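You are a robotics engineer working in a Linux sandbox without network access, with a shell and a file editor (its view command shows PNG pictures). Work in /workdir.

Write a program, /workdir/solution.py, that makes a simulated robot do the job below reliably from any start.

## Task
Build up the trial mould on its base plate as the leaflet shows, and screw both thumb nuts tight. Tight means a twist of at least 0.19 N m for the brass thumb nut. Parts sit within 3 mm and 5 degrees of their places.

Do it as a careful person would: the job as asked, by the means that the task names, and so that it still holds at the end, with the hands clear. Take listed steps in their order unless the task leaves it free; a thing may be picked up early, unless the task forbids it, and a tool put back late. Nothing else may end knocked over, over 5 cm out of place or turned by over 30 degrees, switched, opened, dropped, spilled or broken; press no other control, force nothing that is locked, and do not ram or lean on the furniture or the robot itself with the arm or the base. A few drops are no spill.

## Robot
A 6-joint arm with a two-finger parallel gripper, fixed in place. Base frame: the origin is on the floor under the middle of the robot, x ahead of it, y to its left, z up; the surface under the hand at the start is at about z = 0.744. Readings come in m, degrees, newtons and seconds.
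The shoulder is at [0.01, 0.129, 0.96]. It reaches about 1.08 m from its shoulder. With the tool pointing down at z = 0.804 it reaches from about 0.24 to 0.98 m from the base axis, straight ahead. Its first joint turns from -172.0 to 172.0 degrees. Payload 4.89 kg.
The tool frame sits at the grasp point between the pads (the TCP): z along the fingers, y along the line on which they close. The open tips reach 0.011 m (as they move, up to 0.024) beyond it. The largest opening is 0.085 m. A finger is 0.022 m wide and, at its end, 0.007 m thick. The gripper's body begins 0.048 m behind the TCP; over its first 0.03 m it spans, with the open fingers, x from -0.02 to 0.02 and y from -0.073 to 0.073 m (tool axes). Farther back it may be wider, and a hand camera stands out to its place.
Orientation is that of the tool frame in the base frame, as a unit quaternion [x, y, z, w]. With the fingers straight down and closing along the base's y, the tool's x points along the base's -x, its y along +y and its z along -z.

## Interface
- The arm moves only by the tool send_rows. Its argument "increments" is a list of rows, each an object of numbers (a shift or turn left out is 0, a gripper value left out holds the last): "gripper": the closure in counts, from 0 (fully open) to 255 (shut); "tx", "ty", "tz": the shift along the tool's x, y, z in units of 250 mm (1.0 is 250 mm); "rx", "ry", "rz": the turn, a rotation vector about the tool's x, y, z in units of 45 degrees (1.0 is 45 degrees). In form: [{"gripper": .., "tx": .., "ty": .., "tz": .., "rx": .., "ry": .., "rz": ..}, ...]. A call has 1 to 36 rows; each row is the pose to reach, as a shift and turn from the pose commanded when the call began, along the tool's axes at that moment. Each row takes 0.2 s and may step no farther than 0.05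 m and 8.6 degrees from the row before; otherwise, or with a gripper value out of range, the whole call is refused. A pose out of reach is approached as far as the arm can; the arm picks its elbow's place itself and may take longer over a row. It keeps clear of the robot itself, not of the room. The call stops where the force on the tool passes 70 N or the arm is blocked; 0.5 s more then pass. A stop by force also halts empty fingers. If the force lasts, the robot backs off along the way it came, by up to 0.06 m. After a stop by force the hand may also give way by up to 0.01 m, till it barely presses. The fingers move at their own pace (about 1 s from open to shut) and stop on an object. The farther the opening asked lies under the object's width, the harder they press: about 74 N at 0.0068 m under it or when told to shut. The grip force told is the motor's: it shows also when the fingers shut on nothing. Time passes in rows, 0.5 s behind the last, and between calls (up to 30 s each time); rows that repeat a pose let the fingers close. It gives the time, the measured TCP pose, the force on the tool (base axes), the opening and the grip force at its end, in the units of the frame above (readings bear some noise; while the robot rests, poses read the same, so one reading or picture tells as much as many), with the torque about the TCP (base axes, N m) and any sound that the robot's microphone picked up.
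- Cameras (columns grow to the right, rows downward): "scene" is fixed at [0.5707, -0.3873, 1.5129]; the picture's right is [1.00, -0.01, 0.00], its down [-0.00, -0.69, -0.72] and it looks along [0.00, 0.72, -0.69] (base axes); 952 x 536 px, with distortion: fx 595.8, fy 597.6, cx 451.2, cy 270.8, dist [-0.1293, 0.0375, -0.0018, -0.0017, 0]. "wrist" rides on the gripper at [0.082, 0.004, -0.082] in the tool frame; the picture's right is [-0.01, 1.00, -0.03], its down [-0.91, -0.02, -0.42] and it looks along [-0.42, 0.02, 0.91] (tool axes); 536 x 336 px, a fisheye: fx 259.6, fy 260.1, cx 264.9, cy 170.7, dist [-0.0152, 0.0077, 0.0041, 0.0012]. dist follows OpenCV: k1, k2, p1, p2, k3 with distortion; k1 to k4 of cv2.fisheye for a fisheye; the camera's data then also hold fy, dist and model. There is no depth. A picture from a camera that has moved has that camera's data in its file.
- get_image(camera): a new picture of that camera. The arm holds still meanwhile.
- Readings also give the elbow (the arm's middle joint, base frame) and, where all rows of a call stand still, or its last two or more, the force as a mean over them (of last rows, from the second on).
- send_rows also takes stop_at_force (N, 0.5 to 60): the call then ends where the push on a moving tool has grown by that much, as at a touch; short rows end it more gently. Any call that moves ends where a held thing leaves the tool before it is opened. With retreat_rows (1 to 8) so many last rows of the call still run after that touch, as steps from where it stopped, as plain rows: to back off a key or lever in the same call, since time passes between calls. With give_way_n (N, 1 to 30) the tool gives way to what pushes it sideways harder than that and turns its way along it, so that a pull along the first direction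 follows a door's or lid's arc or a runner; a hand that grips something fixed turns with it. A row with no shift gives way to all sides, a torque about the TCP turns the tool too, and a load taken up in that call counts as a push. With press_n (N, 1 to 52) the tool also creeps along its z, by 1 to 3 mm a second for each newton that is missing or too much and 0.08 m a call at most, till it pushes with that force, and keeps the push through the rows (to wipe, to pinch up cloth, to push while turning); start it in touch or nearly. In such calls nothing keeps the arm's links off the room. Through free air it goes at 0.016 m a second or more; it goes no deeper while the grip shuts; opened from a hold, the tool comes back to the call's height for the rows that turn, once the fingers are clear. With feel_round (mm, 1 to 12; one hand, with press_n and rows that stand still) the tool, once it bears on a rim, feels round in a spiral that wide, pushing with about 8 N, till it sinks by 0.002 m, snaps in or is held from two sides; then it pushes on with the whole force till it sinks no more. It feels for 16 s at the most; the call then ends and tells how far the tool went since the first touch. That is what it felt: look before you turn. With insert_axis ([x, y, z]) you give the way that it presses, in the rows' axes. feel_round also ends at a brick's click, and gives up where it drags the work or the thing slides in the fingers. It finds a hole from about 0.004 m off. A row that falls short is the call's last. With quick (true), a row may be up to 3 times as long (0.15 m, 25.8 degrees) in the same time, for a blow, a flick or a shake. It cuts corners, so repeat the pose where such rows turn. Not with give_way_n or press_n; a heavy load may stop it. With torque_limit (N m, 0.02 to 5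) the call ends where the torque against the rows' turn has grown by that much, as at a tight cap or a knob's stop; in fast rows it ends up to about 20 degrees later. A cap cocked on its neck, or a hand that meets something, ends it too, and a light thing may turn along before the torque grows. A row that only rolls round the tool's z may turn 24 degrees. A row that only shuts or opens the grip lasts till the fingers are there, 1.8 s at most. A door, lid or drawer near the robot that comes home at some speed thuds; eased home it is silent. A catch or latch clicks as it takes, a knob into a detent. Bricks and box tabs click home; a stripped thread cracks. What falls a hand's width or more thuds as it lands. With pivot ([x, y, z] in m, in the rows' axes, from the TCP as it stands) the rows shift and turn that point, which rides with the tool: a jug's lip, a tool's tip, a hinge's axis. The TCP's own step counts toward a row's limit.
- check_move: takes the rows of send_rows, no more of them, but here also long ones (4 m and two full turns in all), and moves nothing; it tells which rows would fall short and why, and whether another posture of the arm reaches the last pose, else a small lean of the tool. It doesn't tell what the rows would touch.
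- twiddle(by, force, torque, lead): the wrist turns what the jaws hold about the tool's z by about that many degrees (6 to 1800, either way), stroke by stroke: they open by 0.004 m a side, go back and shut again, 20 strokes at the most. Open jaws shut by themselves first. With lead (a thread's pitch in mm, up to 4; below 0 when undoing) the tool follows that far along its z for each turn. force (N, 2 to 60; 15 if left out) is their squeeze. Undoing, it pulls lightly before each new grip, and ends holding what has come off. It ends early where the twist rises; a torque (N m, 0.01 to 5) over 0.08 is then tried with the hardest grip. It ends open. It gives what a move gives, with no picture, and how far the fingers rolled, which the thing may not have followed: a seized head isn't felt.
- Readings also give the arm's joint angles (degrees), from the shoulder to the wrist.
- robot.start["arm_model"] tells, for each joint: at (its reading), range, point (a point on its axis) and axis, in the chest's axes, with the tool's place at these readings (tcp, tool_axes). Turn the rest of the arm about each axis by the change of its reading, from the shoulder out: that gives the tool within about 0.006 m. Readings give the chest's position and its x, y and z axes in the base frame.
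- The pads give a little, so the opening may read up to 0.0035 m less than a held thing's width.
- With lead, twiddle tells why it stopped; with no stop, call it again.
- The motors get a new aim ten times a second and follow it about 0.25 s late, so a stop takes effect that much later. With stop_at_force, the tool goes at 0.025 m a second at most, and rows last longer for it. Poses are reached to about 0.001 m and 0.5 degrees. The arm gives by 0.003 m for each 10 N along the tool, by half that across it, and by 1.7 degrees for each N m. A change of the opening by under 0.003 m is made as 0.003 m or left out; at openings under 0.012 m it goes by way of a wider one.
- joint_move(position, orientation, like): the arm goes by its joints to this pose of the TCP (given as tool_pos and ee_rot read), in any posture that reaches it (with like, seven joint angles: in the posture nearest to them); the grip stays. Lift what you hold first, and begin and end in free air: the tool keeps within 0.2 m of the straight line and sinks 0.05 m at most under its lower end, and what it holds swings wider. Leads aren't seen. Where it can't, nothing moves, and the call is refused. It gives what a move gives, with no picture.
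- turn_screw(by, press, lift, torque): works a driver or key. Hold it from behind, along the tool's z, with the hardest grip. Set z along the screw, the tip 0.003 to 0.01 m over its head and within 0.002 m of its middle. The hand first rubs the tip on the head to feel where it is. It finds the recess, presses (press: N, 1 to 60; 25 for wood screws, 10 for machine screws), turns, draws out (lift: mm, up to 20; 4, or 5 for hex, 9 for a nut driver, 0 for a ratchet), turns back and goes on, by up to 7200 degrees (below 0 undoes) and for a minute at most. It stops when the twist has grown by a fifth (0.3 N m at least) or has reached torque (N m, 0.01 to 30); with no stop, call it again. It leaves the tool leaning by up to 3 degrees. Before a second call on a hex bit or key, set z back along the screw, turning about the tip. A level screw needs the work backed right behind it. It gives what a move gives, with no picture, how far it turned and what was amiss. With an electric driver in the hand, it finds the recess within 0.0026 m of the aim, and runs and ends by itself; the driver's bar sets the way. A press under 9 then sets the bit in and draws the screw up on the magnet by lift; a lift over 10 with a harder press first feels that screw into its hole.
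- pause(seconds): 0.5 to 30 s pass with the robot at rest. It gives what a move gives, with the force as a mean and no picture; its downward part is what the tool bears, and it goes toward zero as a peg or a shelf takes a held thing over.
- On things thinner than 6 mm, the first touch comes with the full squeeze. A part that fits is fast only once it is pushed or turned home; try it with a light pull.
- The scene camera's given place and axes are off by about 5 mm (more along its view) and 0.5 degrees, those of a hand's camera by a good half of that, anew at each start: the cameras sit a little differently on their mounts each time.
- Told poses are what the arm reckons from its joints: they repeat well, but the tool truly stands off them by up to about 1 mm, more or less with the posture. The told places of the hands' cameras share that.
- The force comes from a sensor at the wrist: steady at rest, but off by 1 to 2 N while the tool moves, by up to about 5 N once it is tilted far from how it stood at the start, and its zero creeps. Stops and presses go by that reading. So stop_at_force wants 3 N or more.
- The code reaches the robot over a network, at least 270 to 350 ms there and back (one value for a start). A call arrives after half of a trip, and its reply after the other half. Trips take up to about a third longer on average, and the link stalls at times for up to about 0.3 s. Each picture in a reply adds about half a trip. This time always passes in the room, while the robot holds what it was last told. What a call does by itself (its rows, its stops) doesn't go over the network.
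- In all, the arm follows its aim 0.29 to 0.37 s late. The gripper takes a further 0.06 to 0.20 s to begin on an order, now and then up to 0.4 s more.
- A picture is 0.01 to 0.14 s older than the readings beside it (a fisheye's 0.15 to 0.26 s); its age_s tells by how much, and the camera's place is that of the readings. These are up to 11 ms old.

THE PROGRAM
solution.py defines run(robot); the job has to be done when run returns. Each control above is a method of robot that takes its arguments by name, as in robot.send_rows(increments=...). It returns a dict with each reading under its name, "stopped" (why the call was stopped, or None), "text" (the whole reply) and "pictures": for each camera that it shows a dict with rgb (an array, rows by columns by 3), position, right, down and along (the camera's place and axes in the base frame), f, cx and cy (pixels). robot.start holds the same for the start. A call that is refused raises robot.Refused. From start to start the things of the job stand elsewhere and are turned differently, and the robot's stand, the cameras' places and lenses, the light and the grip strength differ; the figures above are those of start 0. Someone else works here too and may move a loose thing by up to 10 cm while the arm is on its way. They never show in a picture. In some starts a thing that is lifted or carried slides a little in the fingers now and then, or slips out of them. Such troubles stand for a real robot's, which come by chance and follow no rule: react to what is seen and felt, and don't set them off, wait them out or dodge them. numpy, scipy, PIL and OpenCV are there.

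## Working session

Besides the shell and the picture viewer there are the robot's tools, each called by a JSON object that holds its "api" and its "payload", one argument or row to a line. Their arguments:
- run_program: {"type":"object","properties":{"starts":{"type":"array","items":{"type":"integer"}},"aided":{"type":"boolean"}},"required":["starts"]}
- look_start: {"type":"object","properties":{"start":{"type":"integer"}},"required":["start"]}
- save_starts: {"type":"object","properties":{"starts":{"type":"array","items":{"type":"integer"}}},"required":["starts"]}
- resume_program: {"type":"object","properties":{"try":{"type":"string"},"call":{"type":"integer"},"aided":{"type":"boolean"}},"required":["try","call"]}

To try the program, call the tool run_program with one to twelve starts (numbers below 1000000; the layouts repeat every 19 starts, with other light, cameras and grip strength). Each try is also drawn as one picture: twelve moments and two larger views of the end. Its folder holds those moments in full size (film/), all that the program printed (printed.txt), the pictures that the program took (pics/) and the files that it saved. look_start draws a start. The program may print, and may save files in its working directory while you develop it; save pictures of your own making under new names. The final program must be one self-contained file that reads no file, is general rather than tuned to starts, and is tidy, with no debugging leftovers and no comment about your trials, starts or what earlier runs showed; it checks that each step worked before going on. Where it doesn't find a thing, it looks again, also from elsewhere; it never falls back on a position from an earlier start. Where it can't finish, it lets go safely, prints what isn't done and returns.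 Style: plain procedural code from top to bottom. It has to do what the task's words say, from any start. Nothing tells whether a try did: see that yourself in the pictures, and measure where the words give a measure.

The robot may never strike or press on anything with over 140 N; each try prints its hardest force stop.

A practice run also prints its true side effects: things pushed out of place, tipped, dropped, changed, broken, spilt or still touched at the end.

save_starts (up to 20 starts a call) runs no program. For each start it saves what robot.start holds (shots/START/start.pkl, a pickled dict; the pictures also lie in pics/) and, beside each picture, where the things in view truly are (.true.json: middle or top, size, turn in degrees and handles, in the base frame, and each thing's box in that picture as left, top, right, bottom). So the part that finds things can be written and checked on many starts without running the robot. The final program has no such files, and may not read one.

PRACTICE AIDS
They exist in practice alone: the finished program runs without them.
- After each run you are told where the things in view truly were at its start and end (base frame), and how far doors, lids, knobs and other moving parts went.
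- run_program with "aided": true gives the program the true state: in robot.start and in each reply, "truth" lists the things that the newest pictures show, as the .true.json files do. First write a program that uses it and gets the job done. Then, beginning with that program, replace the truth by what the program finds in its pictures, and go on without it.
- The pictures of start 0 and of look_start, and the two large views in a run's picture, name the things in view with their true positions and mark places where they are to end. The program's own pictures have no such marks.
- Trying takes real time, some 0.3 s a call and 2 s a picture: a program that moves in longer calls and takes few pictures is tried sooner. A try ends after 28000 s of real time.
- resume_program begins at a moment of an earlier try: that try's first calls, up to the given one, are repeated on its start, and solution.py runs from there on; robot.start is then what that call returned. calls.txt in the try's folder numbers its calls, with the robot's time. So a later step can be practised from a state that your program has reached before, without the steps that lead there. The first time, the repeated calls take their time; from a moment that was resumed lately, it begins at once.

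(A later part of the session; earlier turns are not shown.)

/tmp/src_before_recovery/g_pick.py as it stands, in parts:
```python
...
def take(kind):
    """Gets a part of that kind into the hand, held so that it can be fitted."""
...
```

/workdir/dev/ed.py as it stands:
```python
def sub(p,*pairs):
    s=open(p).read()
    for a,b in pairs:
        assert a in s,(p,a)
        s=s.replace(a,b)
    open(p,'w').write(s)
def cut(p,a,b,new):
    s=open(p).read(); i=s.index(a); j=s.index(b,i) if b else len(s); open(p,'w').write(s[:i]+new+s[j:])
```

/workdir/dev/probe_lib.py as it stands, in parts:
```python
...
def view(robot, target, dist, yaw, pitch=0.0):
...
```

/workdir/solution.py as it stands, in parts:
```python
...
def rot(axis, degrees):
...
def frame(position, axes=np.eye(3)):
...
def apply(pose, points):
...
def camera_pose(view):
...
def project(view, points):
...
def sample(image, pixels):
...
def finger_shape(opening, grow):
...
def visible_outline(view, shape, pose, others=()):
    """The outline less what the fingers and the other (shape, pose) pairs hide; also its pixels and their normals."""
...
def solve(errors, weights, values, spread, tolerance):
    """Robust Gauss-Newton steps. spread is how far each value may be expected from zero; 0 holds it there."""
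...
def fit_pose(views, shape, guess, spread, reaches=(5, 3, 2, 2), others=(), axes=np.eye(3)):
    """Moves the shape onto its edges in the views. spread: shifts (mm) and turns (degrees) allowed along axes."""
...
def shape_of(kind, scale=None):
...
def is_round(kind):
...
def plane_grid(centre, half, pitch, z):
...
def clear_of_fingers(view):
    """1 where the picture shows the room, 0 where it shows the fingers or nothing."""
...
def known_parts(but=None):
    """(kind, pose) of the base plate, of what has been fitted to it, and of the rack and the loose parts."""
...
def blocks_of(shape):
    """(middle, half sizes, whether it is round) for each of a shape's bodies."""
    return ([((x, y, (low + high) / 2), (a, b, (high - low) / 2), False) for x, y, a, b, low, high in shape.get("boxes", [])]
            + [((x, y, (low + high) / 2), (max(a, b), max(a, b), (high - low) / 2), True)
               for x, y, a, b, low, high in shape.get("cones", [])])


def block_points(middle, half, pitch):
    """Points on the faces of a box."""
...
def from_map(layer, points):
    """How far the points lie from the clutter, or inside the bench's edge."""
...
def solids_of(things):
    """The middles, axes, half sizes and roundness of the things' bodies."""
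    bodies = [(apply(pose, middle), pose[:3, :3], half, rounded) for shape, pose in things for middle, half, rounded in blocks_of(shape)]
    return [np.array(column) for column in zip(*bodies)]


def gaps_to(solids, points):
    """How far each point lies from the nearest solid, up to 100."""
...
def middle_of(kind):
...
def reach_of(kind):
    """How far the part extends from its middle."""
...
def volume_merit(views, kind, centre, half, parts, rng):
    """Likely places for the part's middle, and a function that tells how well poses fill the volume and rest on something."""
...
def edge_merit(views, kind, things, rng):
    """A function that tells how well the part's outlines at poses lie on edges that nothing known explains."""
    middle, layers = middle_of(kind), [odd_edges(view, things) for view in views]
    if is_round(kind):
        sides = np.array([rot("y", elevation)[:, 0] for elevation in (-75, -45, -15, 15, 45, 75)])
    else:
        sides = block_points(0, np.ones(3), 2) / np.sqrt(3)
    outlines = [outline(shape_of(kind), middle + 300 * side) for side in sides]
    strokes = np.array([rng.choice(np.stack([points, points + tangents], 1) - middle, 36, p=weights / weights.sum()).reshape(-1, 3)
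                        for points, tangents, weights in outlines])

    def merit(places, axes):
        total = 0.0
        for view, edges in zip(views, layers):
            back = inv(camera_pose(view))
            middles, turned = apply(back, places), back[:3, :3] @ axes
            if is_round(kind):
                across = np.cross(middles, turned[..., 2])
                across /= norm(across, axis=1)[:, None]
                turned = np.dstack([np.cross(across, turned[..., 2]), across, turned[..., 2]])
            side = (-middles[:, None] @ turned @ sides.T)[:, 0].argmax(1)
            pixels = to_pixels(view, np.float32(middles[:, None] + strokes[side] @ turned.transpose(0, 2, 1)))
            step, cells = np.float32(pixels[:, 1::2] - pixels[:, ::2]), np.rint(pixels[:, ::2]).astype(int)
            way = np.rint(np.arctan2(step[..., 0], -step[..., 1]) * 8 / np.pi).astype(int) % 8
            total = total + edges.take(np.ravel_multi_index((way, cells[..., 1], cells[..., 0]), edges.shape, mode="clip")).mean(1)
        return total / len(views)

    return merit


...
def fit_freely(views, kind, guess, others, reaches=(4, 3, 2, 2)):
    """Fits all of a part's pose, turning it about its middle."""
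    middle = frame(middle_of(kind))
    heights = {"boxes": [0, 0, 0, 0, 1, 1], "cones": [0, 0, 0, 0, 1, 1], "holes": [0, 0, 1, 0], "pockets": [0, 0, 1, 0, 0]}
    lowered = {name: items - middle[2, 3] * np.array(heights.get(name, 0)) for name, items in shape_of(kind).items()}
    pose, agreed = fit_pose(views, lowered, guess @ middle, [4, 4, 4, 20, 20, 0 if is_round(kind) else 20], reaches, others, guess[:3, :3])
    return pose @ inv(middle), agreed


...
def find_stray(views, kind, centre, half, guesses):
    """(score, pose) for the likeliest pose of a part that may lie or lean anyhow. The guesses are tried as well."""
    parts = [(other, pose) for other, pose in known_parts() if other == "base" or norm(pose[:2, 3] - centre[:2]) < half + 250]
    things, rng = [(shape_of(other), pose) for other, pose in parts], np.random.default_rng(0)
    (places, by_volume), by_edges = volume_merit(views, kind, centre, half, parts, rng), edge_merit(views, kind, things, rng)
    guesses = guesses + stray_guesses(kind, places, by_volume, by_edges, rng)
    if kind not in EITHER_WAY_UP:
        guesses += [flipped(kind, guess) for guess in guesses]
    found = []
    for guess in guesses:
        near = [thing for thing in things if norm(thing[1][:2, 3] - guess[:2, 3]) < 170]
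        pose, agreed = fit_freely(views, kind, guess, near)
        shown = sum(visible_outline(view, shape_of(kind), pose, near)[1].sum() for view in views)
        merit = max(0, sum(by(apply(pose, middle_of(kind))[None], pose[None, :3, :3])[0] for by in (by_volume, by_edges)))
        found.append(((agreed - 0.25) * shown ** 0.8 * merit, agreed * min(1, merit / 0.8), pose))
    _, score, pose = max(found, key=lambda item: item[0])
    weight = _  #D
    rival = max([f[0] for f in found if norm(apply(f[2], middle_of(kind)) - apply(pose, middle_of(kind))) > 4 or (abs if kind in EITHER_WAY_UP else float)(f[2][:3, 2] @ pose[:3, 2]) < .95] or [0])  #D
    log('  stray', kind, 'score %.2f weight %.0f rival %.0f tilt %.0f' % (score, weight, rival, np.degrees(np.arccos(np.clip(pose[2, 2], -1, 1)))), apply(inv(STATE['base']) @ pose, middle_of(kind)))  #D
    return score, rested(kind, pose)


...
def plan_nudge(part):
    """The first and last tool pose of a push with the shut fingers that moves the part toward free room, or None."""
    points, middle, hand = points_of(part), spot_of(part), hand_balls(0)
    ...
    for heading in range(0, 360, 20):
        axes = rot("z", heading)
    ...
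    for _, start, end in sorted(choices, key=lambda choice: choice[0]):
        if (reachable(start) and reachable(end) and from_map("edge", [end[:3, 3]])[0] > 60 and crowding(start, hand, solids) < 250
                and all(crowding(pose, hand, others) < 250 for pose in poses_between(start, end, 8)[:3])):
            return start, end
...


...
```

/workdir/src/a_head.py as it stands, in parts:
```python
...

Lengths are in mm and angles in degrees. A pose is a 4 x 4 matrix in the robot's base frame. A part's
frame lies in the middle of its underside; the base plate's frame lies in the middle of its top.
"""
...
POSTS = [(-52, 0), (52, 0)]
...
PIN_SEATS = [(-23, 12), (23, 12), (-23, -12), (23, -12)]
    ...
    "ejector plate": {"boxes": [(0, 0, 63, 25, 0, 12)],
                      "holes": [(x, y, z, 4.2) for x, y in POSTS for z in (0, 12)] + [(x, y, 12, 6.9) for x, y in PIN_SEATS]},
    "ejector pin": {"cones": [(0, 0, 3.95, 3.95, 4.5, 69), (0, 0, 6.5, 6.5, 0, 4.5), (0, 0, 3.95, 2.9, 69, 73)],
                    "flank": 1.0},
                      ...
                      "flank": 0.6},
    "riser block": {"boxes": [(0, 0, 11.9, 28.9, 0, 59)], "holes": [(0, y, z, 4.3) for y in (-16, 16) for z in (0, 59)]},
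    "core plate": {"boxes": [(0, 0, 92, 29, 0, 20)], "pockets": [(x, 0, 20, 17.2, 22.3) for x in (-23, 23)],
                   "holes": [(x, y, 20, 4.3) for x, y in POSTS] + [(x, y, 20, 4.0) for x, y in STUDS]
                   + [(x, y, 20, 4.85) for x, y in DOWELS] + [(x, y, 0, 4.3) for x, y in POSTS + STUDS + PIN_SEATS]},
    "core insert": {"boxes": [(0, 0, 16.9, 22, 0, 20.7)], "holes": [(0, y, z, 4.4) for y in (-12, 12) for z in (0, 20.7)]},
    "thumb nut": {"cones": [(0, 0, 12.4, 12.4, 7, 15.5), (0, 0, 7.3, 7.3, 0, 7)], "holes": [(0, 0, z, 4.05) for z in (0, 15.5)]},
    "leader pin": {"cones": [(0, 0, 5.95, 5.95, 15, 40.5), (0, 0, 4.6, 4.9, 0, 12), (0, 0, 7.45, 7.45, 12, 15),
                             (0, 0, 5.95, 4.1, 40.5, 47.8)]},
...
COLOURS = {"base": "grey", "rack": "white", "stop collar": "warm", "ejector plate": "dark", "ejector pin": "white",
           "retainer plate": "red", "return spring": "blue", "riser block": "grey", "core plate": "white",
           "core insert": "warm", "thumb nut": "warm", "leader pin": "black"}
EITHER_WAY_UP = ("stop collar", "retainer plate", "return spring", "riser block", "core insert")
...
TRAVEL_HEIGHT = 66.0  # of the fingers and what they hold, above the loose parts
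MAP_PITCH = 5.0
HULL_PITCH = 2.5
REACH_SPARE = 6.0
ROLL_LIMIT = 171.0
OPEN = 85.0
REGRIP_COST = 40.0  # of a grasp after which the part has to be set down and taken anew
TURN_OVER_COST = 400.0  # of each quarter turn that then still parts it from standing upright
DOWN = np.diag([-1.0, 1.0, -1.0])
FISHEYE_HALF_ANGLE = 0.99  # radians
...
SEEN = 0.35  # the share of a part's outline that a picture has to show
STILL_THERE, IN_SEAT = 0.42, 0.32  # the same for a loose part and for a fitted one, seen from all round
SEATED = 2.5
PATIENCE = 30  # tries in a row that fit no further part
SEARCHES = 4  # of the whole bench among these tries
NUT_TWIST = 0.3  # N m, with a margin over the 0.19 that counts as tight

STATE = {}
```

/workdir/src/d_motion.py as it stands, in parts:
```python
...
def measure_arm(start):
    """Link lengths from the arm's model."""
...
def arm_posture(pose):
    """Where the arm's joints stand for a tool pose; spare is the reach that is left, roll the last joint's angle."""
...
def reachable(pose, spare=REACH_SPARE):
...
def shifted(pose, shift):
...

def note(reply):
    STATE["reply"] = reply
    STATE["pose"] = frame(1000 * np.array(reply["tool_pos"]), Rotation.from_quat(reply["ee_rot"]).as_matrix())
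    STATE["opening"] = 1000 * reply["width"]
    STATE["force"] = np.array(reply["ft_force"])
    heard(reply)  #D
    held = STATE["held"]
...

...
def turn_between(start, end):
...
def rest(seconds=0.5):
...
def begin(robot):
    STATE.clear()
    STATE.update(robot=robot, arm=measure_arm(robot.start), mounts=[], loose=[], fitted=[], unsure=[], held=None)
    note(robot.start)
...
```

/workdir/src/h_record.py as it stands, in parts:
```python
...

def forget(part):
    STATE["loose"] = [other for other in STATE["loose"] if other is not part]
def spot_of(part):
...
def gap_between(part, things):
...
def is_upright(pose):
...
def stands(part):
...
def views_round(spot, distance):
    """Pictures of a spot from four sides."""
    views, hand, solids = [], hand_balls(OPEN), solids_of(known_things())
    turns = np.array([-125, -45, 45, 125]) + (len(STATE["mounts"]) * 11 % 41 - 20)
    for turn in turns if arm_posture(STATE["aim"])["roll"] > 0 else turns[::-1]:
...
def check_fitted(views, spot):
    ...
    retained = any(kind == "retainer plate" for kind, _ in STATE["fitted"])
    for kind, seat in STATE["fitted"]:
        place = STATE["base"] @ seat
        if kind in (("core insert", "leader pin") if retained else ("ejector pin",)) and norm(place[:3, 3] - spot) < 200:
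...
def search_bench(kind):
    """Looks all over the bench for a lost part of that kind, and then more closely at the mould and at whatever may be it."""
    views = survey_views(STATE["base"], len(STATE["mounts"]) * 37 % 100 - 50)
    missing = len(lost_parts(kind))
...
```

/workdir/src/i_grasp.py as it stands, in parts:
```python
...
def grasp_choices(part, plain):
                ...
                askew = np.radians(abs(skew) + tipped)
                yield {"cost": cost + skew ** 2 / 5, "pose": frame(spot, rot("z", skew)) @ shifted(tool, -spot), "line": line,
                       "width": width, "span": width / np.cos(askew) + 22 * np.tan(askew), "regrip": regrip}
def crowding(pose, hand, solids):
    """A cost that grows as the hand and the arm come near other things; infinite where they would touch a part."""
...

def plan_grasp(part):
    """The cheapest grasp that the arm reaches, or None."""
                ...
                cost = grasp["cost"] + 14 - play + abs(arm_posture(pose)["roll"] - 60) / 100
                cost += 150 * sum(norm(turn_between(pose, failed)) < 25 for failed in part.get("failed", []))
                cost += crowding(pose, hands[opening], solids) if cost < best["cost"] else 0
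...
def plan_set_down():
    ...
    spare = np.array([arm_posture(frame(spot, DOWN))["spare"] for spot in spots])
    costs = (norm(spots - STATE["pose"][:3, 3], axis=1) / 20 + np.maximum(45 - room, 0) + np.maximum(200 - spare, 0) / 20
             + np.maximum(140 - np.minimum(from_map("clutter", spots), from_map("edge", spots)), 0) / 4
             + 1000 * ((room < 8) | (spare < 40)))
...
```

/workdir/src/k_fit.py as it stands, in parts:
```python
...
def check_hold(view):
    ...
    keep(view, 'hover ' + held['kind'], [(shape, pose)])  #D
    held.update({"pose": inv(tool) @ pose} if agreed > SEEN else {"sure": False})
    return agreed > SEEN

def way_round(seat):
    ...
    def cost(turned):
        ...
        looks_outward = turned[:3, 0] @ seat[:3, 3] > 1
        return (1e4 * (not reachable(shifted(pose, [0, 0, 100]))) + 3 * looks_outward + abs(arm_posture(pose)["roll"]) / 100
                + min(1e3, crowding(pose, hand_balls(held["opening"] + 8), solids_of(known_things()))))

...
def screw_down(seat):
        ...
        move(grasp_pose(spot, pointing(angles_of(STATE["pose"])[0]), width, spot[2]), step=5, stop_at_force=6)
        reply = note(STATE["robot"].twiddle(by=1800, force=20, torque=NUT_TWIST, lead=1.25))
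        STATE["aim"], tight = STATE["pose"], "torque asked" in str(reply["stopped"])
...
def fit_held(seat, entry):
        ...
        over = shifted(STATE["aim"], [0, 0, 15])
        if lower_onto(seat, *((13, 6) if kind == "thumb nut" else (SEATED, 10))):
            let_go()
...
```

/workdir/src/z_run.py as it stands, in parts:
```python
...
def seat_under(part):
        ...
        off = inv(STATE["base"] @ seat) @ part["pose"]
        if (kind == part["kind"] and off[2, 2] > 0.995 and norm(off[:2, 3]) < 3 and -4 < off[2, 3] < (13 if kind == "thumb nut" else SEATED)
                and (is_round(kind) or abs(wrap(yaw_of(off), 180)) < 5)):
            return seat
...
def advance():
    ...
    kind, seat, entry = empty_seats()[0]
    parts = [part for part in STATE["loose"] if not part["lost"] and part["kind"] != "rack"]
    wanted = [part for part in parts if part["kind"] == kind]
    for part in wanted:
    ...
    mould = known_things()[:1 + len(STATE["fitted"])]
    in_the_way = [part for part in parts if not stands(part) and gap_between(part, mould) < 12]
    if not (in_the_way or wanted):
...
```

```bash
cd /workdir && rm -rf dev/src_024 && cp -r src dev/src_024 && cat > /tmp/e.py <<'E'
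import glob
R={
'a':{36:'''                      "holes": [(x, y, z, 4.2) for x, y in POSTS for z in (0, 12)]
                      + [(x, y, 12, 6.9) for x, y in PIN_SEATS]},''',
43:'''    "riser block": {"boxes": [(0, 0, 11.9, 28.9, 0, 59)],
                    "holes": [(0, y, z, 4.3) for y in (-16, 16) for z in (0, 59)]},''',
47:'''    "core insert": {"boxes": [(0, 0, 16.9, 22, 0, 20.7)],
                    "holes": [(0, y, z, 4.4) for y in (-12, 12) for z in (0, 20.7)]},''',
48:'''    "thumb nut": {"cones": [(0, 0, 12.4, 12.4, 7, 15.5), (0, 0, 7.3, 7.3, 0, 7)],
                  "holes": [(0, 0, z, 4.05) for z in (0, 15.5)]},'''},
'b':{198:'''        slimmer = shape["flank"] * (1 - pose[2, 2] ** 2)
        shape = dict(shape, cones=shape["cones"] - [0, 0, slimmer, slimmer, 0, 0])'''},
'd':{101:'''    openings = [0, 8.5, 11.3, 18.2, 25.3, 35.0, 55.2, 75.2, 85]
    return float(np.interp(opening, openings, [255, 229, 220, 200, 180, 150, 90, 30, 0]))'''},
'e':{68:'''        weights = np.concatenate([m["weights"] * m["strength"] for m in matches])
        values = solve(errors, weights, values, spread, 0.4 * reach)''',
120:'''    sides = ((160, 20, 0), (110, 0, 15), (55, 25, 0), (0, -20, 0), (0, 10, 20), (-55, 0, -20), (-130, 20, 0))
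    for turn, pitch, lean in sides:''',
137:'''    """(spot, two pictures that show its height against the bench) for each thing that the arm has to reach over."""''',
139:'''    arm_ways = np.concatenate([np.linspace(shoulder, part["pose"][:3, 3], 30) for part in STATE["loose"]])'''},
'f':{15:'''    return ([((x, y, (low + high) / 2), (a, b, (high - low) / 2), False)
             for x, y, a, b, low, high in shape.get("boxes", [])]''',
43:'''    return np.float32(pitch * ndimage.distance_transform_edt(~mask) if mask.any() else np.full(mask.shape, 500))''',
47:'''    """The points over a foot that may belong to its thing: no view shows the bench there, and not all the kit."""''',
64:'''        steepness = way[..., 2] / norm(way, axis=2)
        weight = (sample(clear_of_fingers(view), pixels) > 0.99) * steepness ** 6 * (1 - kit / 2)''',
100:'''    fingers = blocks_of(finger_shape(opening, 0))
    points = [block_points(middle, half, 8 if half[0] < 15 else 14) for middle, half, _ in fingers]''',
103:'''        blocks = blocks_of(shape_of(held["kind"]))
        points += [apply(held["pose"], block_points(middle, half, 14)) for middle, half, _ in blocks]''',
118:'''    bodies = [(apply(pose, middle), pose[:3, :3], half, rounded)
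              for shape, pose in things for middle, half, rounded in blocks_of(shape)]''',
175:'''        room = np.minimum(from_map("clutter", points), from_map("edge", points)) - 90
        room = np.minimum(room, gaps_to(solids, points))'''},
'g':{41:'''    pixels = project(view, STATE["map"]["corner"] + MAP_PITCH * cells)
    mask = np.zeros(view["rgb"].shape[:2], np.float32)''',
47:'''    """For each pixel the distance to the known part that it shows, and how unlike that part or the bench it is."""''',
56:'''            cells = tuple(np.rint(pixels[shown, ::-1]).astype(int).T)
            np.minimum.at(layer, cells, np.float32(norm(points[shown], axis=1)))''',
72:'''    outlines = [visible_outline(view, *thing, things) for thing in things]
    _, _, pixels, normals = (np.concatenate(column) for column in zip(*outlines))''',
89:'''        in_front = norm(points - camera_pose(view)[:3, 3], axis=2) < sample(depth, pixels)
        shown = sample(clear_of_fingers(view), pixels) * in_front''',
98:'''    """Likely places for the part's middle, and a function that tells how well poses fill the volume and rest."""''',
99:'''    levels = STATE["bench"] + np.arange(-1, 56) * HULL_PITCH
    grid = np.stack([plane_grid(centre, half, HULL_PITCH, z) for z in levels], 2)''',
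129:'''    strokes = np.array([rng.choice(np.stack([points, points + tangents], 1) - middle, 36, p=weights / weights.sum())''',
130:'''                        for points, tangents, weights in outlines]).reshape(len(sides), -1, 3)''',
145:'''            index = np.ravel_multi_index((way, cells[..., 1], cells[..., 0]), edges.shape, mode="clip")
            total = total + edges.take(index).mean(1)''',
154:'''    angles = np.column_stack([rng.uniform(0, 360, count), 90 * rng.integers(0, 4, (count, 2))])
    square = Rotation.from_euler("ZYX", angles, degrees=True)''',
179:'''    heights = {"boxes": [0, 0, 0, 0, 1, 1], "cones": [0, 0, 0, 0, 1, 1],
               "holes": [0, 0, 1, 0], "pockets": [0, 0, 1, 0, 0]}''',
181:'''    spread = [4, 4, 4, 20, 20, 0 if is_round(kind) else 20]
    pose, agreed = fit_pose(views, lowered, guess @ middle, spread, reaches, others, guess[:3, :3])''',
186:'''    """The pose, tipped onto the side that it very nearly lies on, and set on the bench if it all but touches that."""''',
201:'''    parts = [(other, pose) for other, pose in known_parts()
             if other == "base" or norm(pose[:2, 3] - centre[:2]) < half + 250]''',
203:'''    places, by_volume = volume_merit(views, kind, centre, half, parts, rng)
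    by_edges = edge_merit(views, kind, things, rng)''',
212:'''        middles, axes = apply(pose, [middle_of(kind)]), pose[None, :3, :3]
        merit = max(0, by_volume(middles, axes)[0] + by_edges(middles, axes)[0])'''},
'h':{110:'''            guesses = [guess for guess in guesses if norm(guess[:3, 3] - spot) < 170]
            score, pose = find_stray(views, kind, spot, 170, guesses)''',
123:'''        if not (part["lost"] or is_among(part, but)) and norm(spot_of(part) - spot) < 150 + reach_of(part["kind"]):''',
140:'''        if kind in free and norm(place[:3, 3] - spot) < 200:''',
178:'''    """Looks all over the bench for a lost part of that kind, then closely at whatever may be it and at the mould."""'''},
'i':{14:'''    """(line in the part's frame, width, whether it can be fitted when held so) for the ways to hold the part."""''',
36:'''    """How to set down a part that is held so, as upright as can be: a cost, the tool's pose and the part's pose."""''',
49:'''                quarter_turns = 1 - (abs(up[2]) if kind in EITHER_WAY_UP else up[2])
                cost = (TURN_OVER_COST * quarter_turns + 0.3 * np.hypot(pitch, lean)''',
64:'''    """(cost, spot, tool pose, how far the tool is tipped off the line) for grasps across one line of the part."""''',
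75:'''    extent = np.eye(3)[2] if is_round(kind) and not line[2] else 1 - np.abs(line)
    face = middle + block_points(0, half * extent + 0.01, 2.5)''',
78:'''    shares = (0, 0.5, -0.5) if is_round(kind) and is_upright(pose) else (0, 0.3, -0.3, 0.6, -0.6, 0.85, -0.85)
    lifts, tips = (0,) if stands(part) else (0, 1.5, 5), (0, 12) if abs(slope) > 20.5 else (0,)''',
79:'''    for pitch, share, lift, tipped in product(pitches, (0,) if plain else shares, lifts, tips):''',
92:'''        rigid = plain or abs(pose[2, :3] @ line) > 0.14 or is_round(kind) and abs(pose[2, 2]) > 0.85
        skews = (0,) if rigid else (0, 14, -14, 27, -27)''',
99:'''                yield {"cost": cost + skew ** 2 / 5, "pose": frame(spot, rot("z", skew)) @ shifted(tool, -spot),''',
100:'''                       "line": line, "width": width, "span": width / np.cos(askew) + 22 * np.tan(askew),
                       "regrip": regrip}''',
156:'''    ring = [rot("z", turn) @ [size / 2, 0, 5] for turn in range(0, 360, 45)]
    room = np.min([gaps_to(solids, spots + offset) for offset in ring], axis=0) - size / 2''',
158:'''    costs = (norm(spots - STATE["pose"][:3, 3], axis=1) / 20
             + np.maximum(45 - room, 0) + np.maximum(200 - spare, 0) / 20'''},
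'j':{72:'''        spare_now, spare_then = (arm_posture(frame(middle + step * axes[:, 0], DOWN))["spare"] for step in (0, 45))
        hindered += (spare_now - spare_then) / 4''',
80:'''                cost = hindered + abs(aside) + abs(pitch) + RETRY_COST * failures_like(part, start)''',
81:'''                choices.append((cost, start, shifted(start, 45 * axes[:, 0])))''',
83:'''        if (reachable(start) and reachable(end) and from_map("edge", [end[:3, 3]])[0] > 60
                and crowding(start, hand, solids) < 250''',
104:'''    """Picks up the part that is easiest to take. None if none can be taken, else whether it is ready to be fitted."""'''},
'k':{27:'''    guesses = [shifted(tool @ held["pose"], [0, 0, -sunk]) for sunk in (3, 4.5, 6, 8, 10, 12)]''',
28:'''    slides = [fit_pose([view], shape, guess, [0.05, 0.3, 1, 0, 0.05, 0.1], (3, 2, 2), axes=axes) for guess in guesses]''',
47:'''        return (1e4 * (not reachable(shifted(pose, [0, 0, 100])))
                + 3 * looks_outward + abs(arm_posture(pose)["roll"]) / 100'''},
'z':{7:'''        if (kind == part["kind"] and off[2, 2] > 0.995 and norm(off[:2, 3]) < 3
                and -4 < off[2, 3] < (ON_THREAD if kind == "thumb nut" else SEATED)''',
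16:'''    spaces = [(gap_between(other, things), other) for other in loose_parts() if not is_among(other, parts)]''',
17:'''    return [other for space, other in sorted(spaces, key=lambda item: item[0]) if space < 50]'''}}
for k,r in R.items():
    f=glob.glob('src/%s_*'%k)[0]; L=open(f).read().split('\n')
    for n,t in r.items(): L[n-1]=t
    open(f,'w').write('\n'.join(L))
exec(open('dev/ed.py').read())
sub('src/a_head.py',('DOWN = np.diag','RETRY_COST = 150.0  # of a grasp that is like one that has failed\nDOWN = np.diag'),
 ('SEATED = 2.5\n','SEATED = 2.5  # the most that a part may stand over its seat\nON_THREAD = 13.0  # the same for a nut that has been set on its stud\n'),
 ('MAP_PITCH = 5.0\nHULL_PITCH = 2.5\nREACH_SPARE = 6.0\nROLL_LIMIT = 171.0\nOPEN = 85.0\n','MAP_PITCH = 5.0  # of the map of the clutter\nHULL_PITCH = 2.5  # of the grid in which a lost part is looked for\nREACH_SPARE = 6.0  # the arm is never stretched farther than this short of straight\nROLL_LIMIT = 171.0  # of the last joint\nOPEN = 85.0\n'),
 ('NUT_TWIST = 0.3','THREAD_PITCH = 1.25\nNUT_TWIST = 0.3'))
sub('src/h_record.py',('def forget(part):','''def loose_parts():
    return [part for part in STATE["loose"] if not part["lost"] and part["kind"] != "rack"]


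def is_among(part, parts):
    return any(part is other for other in parts)


def forget(part):'''),
 ('''    for kind, seat in STATE["fitted"]:
        place =''','''    free = ("core insert", "leader pin") if retained else ("ejector pin",)
    for kind, seat in STATE["fitted"]:
        place ='''),
 ('"""Pictures of a spot from four sides."""','"""Pictures of a spot from four sides, which differ a little each time."""'),
 ('(len(STATE["mounts"]) * 11 % 41 - 20)','STATE["chance"].uniform(-20, 20)'),
 ('len(STATE["mounts"]) * 37 % 100 - 50','STATE["chance"].uniform(-50, 50)'))
sub('src/d_motion.py',('STATE.update(robot=robot, arm=measure_arm(robot.start), mounts=[], loose=[], fitted=[], unsure=[], held=None)',
 'STATE.update(robot=robot, arm=measure_arm(robot.start), chance=np.random.default_rng(0),\n                 mounts=[], loose=[], fitted=[], unsure=[], held=None)'),
 ('def note(reply):\n','def note(reply):\n    """Keeps the readings of a reply, and counts a part as lost that has slipped out of the fingers."""\n'),
 ('    STATE["reply"] = reply\n','    STATE["reply"] = reply  #D\n'),
 ('    STATE["force"] = np.array(reply["ft_force"])\n','    STATE["force"] = np.array(reply["ft_force"])  #D\n'))
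sub('src/i_grasp.py',('150 * sum(norm(turn_between(pose, failed)) < 25 for failed in part.get("failed", []))','RETRY_COST * failures_like(part, pose)'),
 ('def plan_grasp(part):','''def failures_like(part, pose):
    return sum(norm(turn_between(pose, failed)) < 25 for failed in part.get("failed", []))


def plan_grasp(part):'''))
sub('src/k_fit.py',('(13, 6) if','(ON_THREAD, 6) if'),('lead=1.25','lead=THREAD_PITCH'),
 ('''    held.update({"pose": inv(tool) @ pose} if agreed > SEEN else {"sure": False})
    return agreed > SEEN''','''    seen = agreed > (0.75 * SEEN if COLOURS[held["kind"]] == "black" else SEEN)  # the fingers are black, too
    held.update({"pose": inv(tool) @ pose} if seen else {"sure": False})
    return seen'''))
sub('src/z_run.py',('''    parts = [part for part in STATE["loose"] if not part["lost"] and part["kind"] != "rack"]
    wanted = [part for part in parts if''','''    wanted = [part for part in loose_parts() if'''),('[part for part in parts if not stands','[part for part in loose_parts() if not stands'))
sub('src/a_head.py',('STATE = {}\n','''# What is known so far. Among it: "base", "bench" and "scale" as measured; "loose", the parts not yet fitted;
# "fitted", (kind, seat) pairs; "held", the part in the hand; "unsure", the spots that need another look;
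# "aim" and "pose", the tool's pose as commanded and as measured.
STATE = {}
'''),
('''
Lengths are in mm''','''
The program surveys the bench with its cameras, and then fits part after part in the leaflet's order. It looks at
each part before it grips it, in the fingers, and in its seat. A part that was moved or has slipped out is looked
for, stood up if need be, and taken anew.

Lengths are in mm'''))
E
python3 /tmp/e.py; cat > dev/final.sh <<'E'
#!/bin/bash
cd /workdir; cat src/*.py | grep -v '#D$' > solution.py; python3 -m py_compile solution.py && python3 dev/lint.py; wc -l solution.py; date
E
cat > dev/lint.py <<'E'
import ast,builtins,symtable,re
s=open('/workdir/solution.py').read(); t=ast.parse(s)
for i,l in enumerate(s.split('\n')):
    if len(l)>120 or l!=l.rstrip(): print('long',i+1,l)
if '\n\n\n\n' in s: print('blank lines', s[:s.index('\n\n\n\n')].count('\n'))
for m in re.finditer(r'[^\n-]\n\n?def ',s): print('spacing',s[:m.start()].count('\n'),s[m.end():m.end()+20]) if not s[:m.start()+1].split('\n')[-1].startswith('# ---') else 0
top=symtable.symtable(s,'s','exec'); G={x.get_name() for x in top.get_symbols() if x.is_assigned() or x.is_imported() or x.is_namespace()}
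used={n.id for n in ast.walk(t) if isinstance(n,ast.Name) and isinstance(n.ctx,ast.Load)}
print('unused globals',G-used)
def walk(tb):
    for x in tb.get_symbols():
        if x.is_global() and x.get_name() not in G and not hasattr(builtins,x.get_name()): print('undefined',x.get_name(),tb.get_name())
        if tb is not top and x.is_local() and x.get_name() in G: print('shadows',x.get_name(),tb.get_name())
    for c in tb.get_children(): walk(c)
walk(top)
for f in t.body:
    if isinstance(f,ast.FunctionDef):
        st={n.id for n in ast.walk(f) if isinstance(n,ast.Name) and isinstance(n.ctx,ast.Store)}|{a.arg for a in f.args.args}
        ld={n.id for n in ast.walk(f) if isinstance(n,ast.Name) and isinstance(n.ctx,ast.Load)}
        if st-ld-{'_'}: print('unused in',f.name,st-ld-{'_'})
E
chmod +x dev/final.sh; dev/final.sh; diff -r dev/src_024 src | grep '^<' | awk 'length<=122' | cut -c1-125
```

```text
unused globals {'run'}
shadows x to_pixels
shadows y to_pixels
shadows x hidden_by
shadows y hidden_by
shadows x circle_edge
shadows y circle_edge
shadows z circle_edge
shadows x box_edges
shadows y box_edges
shadows x cone_edges
shadows y cone_edges
shadows x outline
shadows y outline
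shadows z outline
shadows z plane_grid
shadows x plane_grid
shadows y plane_grid
shadows z leader_pin_guesses
shadows x arm_posture
shadows y arm_posture
shadows z at_height
shadows y survey_views
shadows x survey_views
shadows x rack_seats
shadows y rack_seats
shadows x blocks_of
shadows y blocks_of
shadows z hand_balls
shadows z volume_merit
shadows x empty_seats
shadows y empty_seats
shadows z odd_spots
shadows x tip_corners
shadows y tip_corners
shadows x way_down
shadows y way_down
shadows z way_down
shadows x settle
shadows y settle
shadows z seen_over
2091 solution.py
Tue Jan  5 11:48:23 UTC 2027
< MAP_PITCH = 5.0
< HULL_PITCH = 2.5
< REACH_SPARE = 6.0
< ROLL_LIMIT = 171.0
< SEATED = 2.5
<     STATE["reply"] = reply
<     STATE["force"] = np.array(reply["ft_force"])
<     STATE.update(robot=robot, arm=measure_arm(robot.start), mounts=[], loose=[], fitted=[], unsure=[], held=None)
<                         for points, tangents, weights in outlines])
<     """Pictures of a spot from four sides."""
<     turns = np.array([-125, -45, 45, 125]) + (len(STATE["mounts"]) * 11 % 41 - 20)
<     views = survey_views(STATE["base"], len(STATE["mounts"]) * 37 % 100 - 50)
<                        "width": width, "span": width / np.cos(askew) + 22 * np.tan(askew), "regrip": regrip}
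<                 cost += 150 * sum(norm(turn_between(pose, failed)) < 25 for failed in part.get("failed", []))
<                 tried = sum(norm(turn_between(start, failed)) < 25 for failed in part.get("failed", []))
<               for sunk in (3, 4.5, 6, 8, 10, 12)]
<     held.update({"pose": inv(tool) @ pose} if agreed > SEEN else {"sure": False})
<     return agreed > SEEN
<         reply = note(STATE["robot"].twiddle(by=1800, force=20, torque=NUT_TWIST, lead=1.25))
<         if lower_onto(seat, *((13, 6) if kind == "thumb nut" else (SEATED, 10))):
<     parts = [part for part in STATE["loose"] if not part["lost"] and part["kind"] != "rack"]
<     wanted = [part for part in parts if part["kind"] == kind]
<     in_the_way = [part for part in parts if not stands(part) and gap_between(part, mould) < 12]
```

```bash
cd /workdir && sed -i "s/x.get_name() in G: print('shadows'/x.get_name() in G-set('xyz'): print('shadows'/" dev/lint.py && dev/final.sh; cd dev; (OMP_NUM_THREADS=1 python3 t15.py 023_start138/129 023_start144/37 | grep -v "record [^f]" | cut -c1-150) & (cd /workdir/dev; OMP_NUM_THREADS=1 timeout 500 python3 t6.py | cut -c1-170 | tail -45 > /tmp/t6.txt); wait; cat /tmp/t6.txt
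```

```text
unused globals {'run'}
2091 solution.py
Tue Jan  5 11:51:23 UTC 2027
== 023_start138/129
  stray retainer plate score 0.81 weight 215 rival 15 tilt 180 [-46.76 108.88 -12.32]
  record fitted ejector pin 0.49
  record fitted ejector pin 0.24
  record fitted ejector pin 0.53
  record fitted ejector pin 0.53
  stray ejector pin score 0.38 weight 12 rival 8 tilt 134 [  8.11 -42.17  15.31]
retainer plate  True ('1', array([-83.07,  -0.  ,   0.  ]), array([-0., -1., -0.])) 0s
ejector pin  False ('535', array([ 50.21, -15.  ,   0.  ]), array([-0.82,  0.57, -0.  ])) 2s
== 023_start144/37
  stray ejector pin score 0.64 weight 44 rival 40 tilt 90 [ 53.95 -11.63  29.  ]
ejector pin  False ('397', array([-52.56,  56.  ,   0.  ]), array([-0.48,  0.88,  0.  ])) 1smultiprocessing.pool.RemoteTraceback: 
"""
Traceback (most recent call last):
  File "/workdir/dev/t6.py", line 5, in one
    old=STATE['loose']; t=time.time(); take_stock(d['views']+d['close']); ts=time.time()-t
                                       ~~~~~~~~~~^^^^^^^^^^^^^^^^^^^^^^^
TypeError: take_stock() missing 1 required positional argument: 'half'
"""

The above exception was the direct cause of the following exception:

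Traceback (most recent call last):
  File "/workdir/dev/t6.py", line 17, in <module>
    for o in Pool(2).imap(one,[int(a) for a in sys.argv[1:]] or range(19)):
             ~~~~~~~~~~~~^^^^^^^^^^^^^^^^^^^^^^^^^^^^^^^^^^^^^^^^^^^^^^^^^
TypeError: take_stock() missing 1 required positional argument: 'half'
```

```bash
cd /workdir/dev && sed -i "s/take_stock(d\['views'\]+d\['close'\])/find_kit(d['views'])/" t6.py && cat t6.py && OMP_NUM_THREADS=1 timeout 560 python3 t6.py | cut -c1-200 | tail -45
```

```text
from hdr import *
def one(k):
  out=[]
  for d in worlds([k]):
    old=STATE['loose']; t=time.time(); find_kit(d['views']); ts=time.time()-t
    for p in STATE['loose']:
        e=min([norm(q['pose'][:3,3]-p['pose'][:3,3]) for q in old if q['kind']==p['kind']] or [0])
        if e>1.5 or p['lost']: out.append('%d STOCK %s %.1f'%(k,p['kind'],e))
    t=time.time()
    for part in STATE['loose'][1:]:
        g=plan_grasp(part); r=norm(part['pose'][:2,3]-STATE['arm']['shoulder'][:2])
        if g is None: out.append('%d %s %.0f NONE'%(k,part['kind'],r))
        elif g['cost']>45: out.append(' '.join(map(str,(k,part['kind'],'r %.0f cost %.0f roll %.0f'%(r,g['cost'],arm_posture(g['pose'])['roll']),angles_of(g['pose'])[1].round(),'play %.0f'%(g['opening']-g['span']),'gaps %.0f %.0f'%gaps(g['pose'],hand_balls(g['opening']),solids_of(known_things(part))),'R'*g['regrip'],'S'*int(g['span']>g['width']+1)))))
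    if time.time()-t>15: out.append('   t %.0f %.0f'%(ts,time.time()-t))
  return out
from multiprocessing import Pool
for o in Pool(2).imap(one,[int(a) for a in sys.argv[1:]] or range(19)):
    if o: print('\n'.join(o),flush=True)
0 STOCK rack 1.6
0 stop collar r 641 cost 118 roll 166 -29.0 play 14 gaps 7 23 R 
0 core insert r 662 cost 69 roll 14 22.0 play 14 gaps 18 40 R 
0 thumb nut r 718 cost 54 roll -24 10.0 play 14 gaps 12 43 R 
1 core plate r 874 cost 97 roll 85 0.0 play 7 gaps 52 6  
2 thumb nut r 765 cost 52 roll -23 -6.0 play 14 gaps 10 34 R 
2 leader pin r 918 cost 63 roll 71 -10.0 play 14 gaps 46 14  
3 ejector plate r 917 cost 48 roll 58 -10.0 play 14 gaps 35 18  
4 return spring r 1064 cost 98 roll 162 44.0 play 14 gaps 12 73 R 
4 thumb nut r 934 cost 48 roll -0 -6.0 play 14 gaps 21 44 R 
4 thumb nut r 1042 cost 99 roll 144 44.0 play 14 gaps 13 37 R 
5 ejector plate r 613 cost 50 roll 0 0.0 play 14 gaps 9 266 R 
7 stop collar r 973 cost 63 roll 16 -15.0 play 14 gaps 31 148 R 
7 retainer plate r 945 cost 152 roll -104 44.0 play 14 gaps 52 42 R S
7 thumb nut r 937 cost 48 roll 20 -6.0 play 14 gaps 47 233 R 
8 core insert r 989 cost 69 roll -8 -22.0 play 14 gaps 52 104 R 
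9 stop collar r 970 cost 60 roll 5 -15.0 play 14 gaps 46 40 R 
10 STOCK rack 1.9
10 core insert r 983 cost 69 roll 17 -22.0 play 14 gaps 40 122 R 
10 leader pin r 999 cost 79 roll 132 29.0 play 14 gaps 52 38 R 
11 STOCK rack 1.6
12 retainer plate r 971 cost 71 roll 131 7.0 play 14 gaps 29 48 R 
12 core insert r 1023 cost 421 roll -157 50.0 play 14 gaps 24 -4 R S
12 core insert r 853 cost 94 roll 132 22.0 play 14 gaps 19 23 R 
14 return spring r 925 cost 141 roll 74 -29.0 play 14 gaps 16 15 R 
15 return spring r 1013 cost 129 roll -150 44.0 play 14 gaps 20 21 R 
15 leader pin r 743 cost 70 roll 129 -22.0 play 14 gaps 11 38 R 
16 STOCK rack 1.8
16 stop collar r 854 cost 72 roll 56 -22.0 play 14 gaps 15 45 R 
17 return spring r 1039 cost 88 roll -20 -36.0 play 14 gaps 18 45 R 
```

```bash
cd /workdir && dev/final.sh && cp solution.py dev/v025.py && grep -n "log(\|keep(\|pickle\|open(\|#D" solution.py | grep -v "np.log"
```

```text
unused globals {'run'}
2091 solution.py
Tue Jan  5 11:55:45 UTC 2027
```

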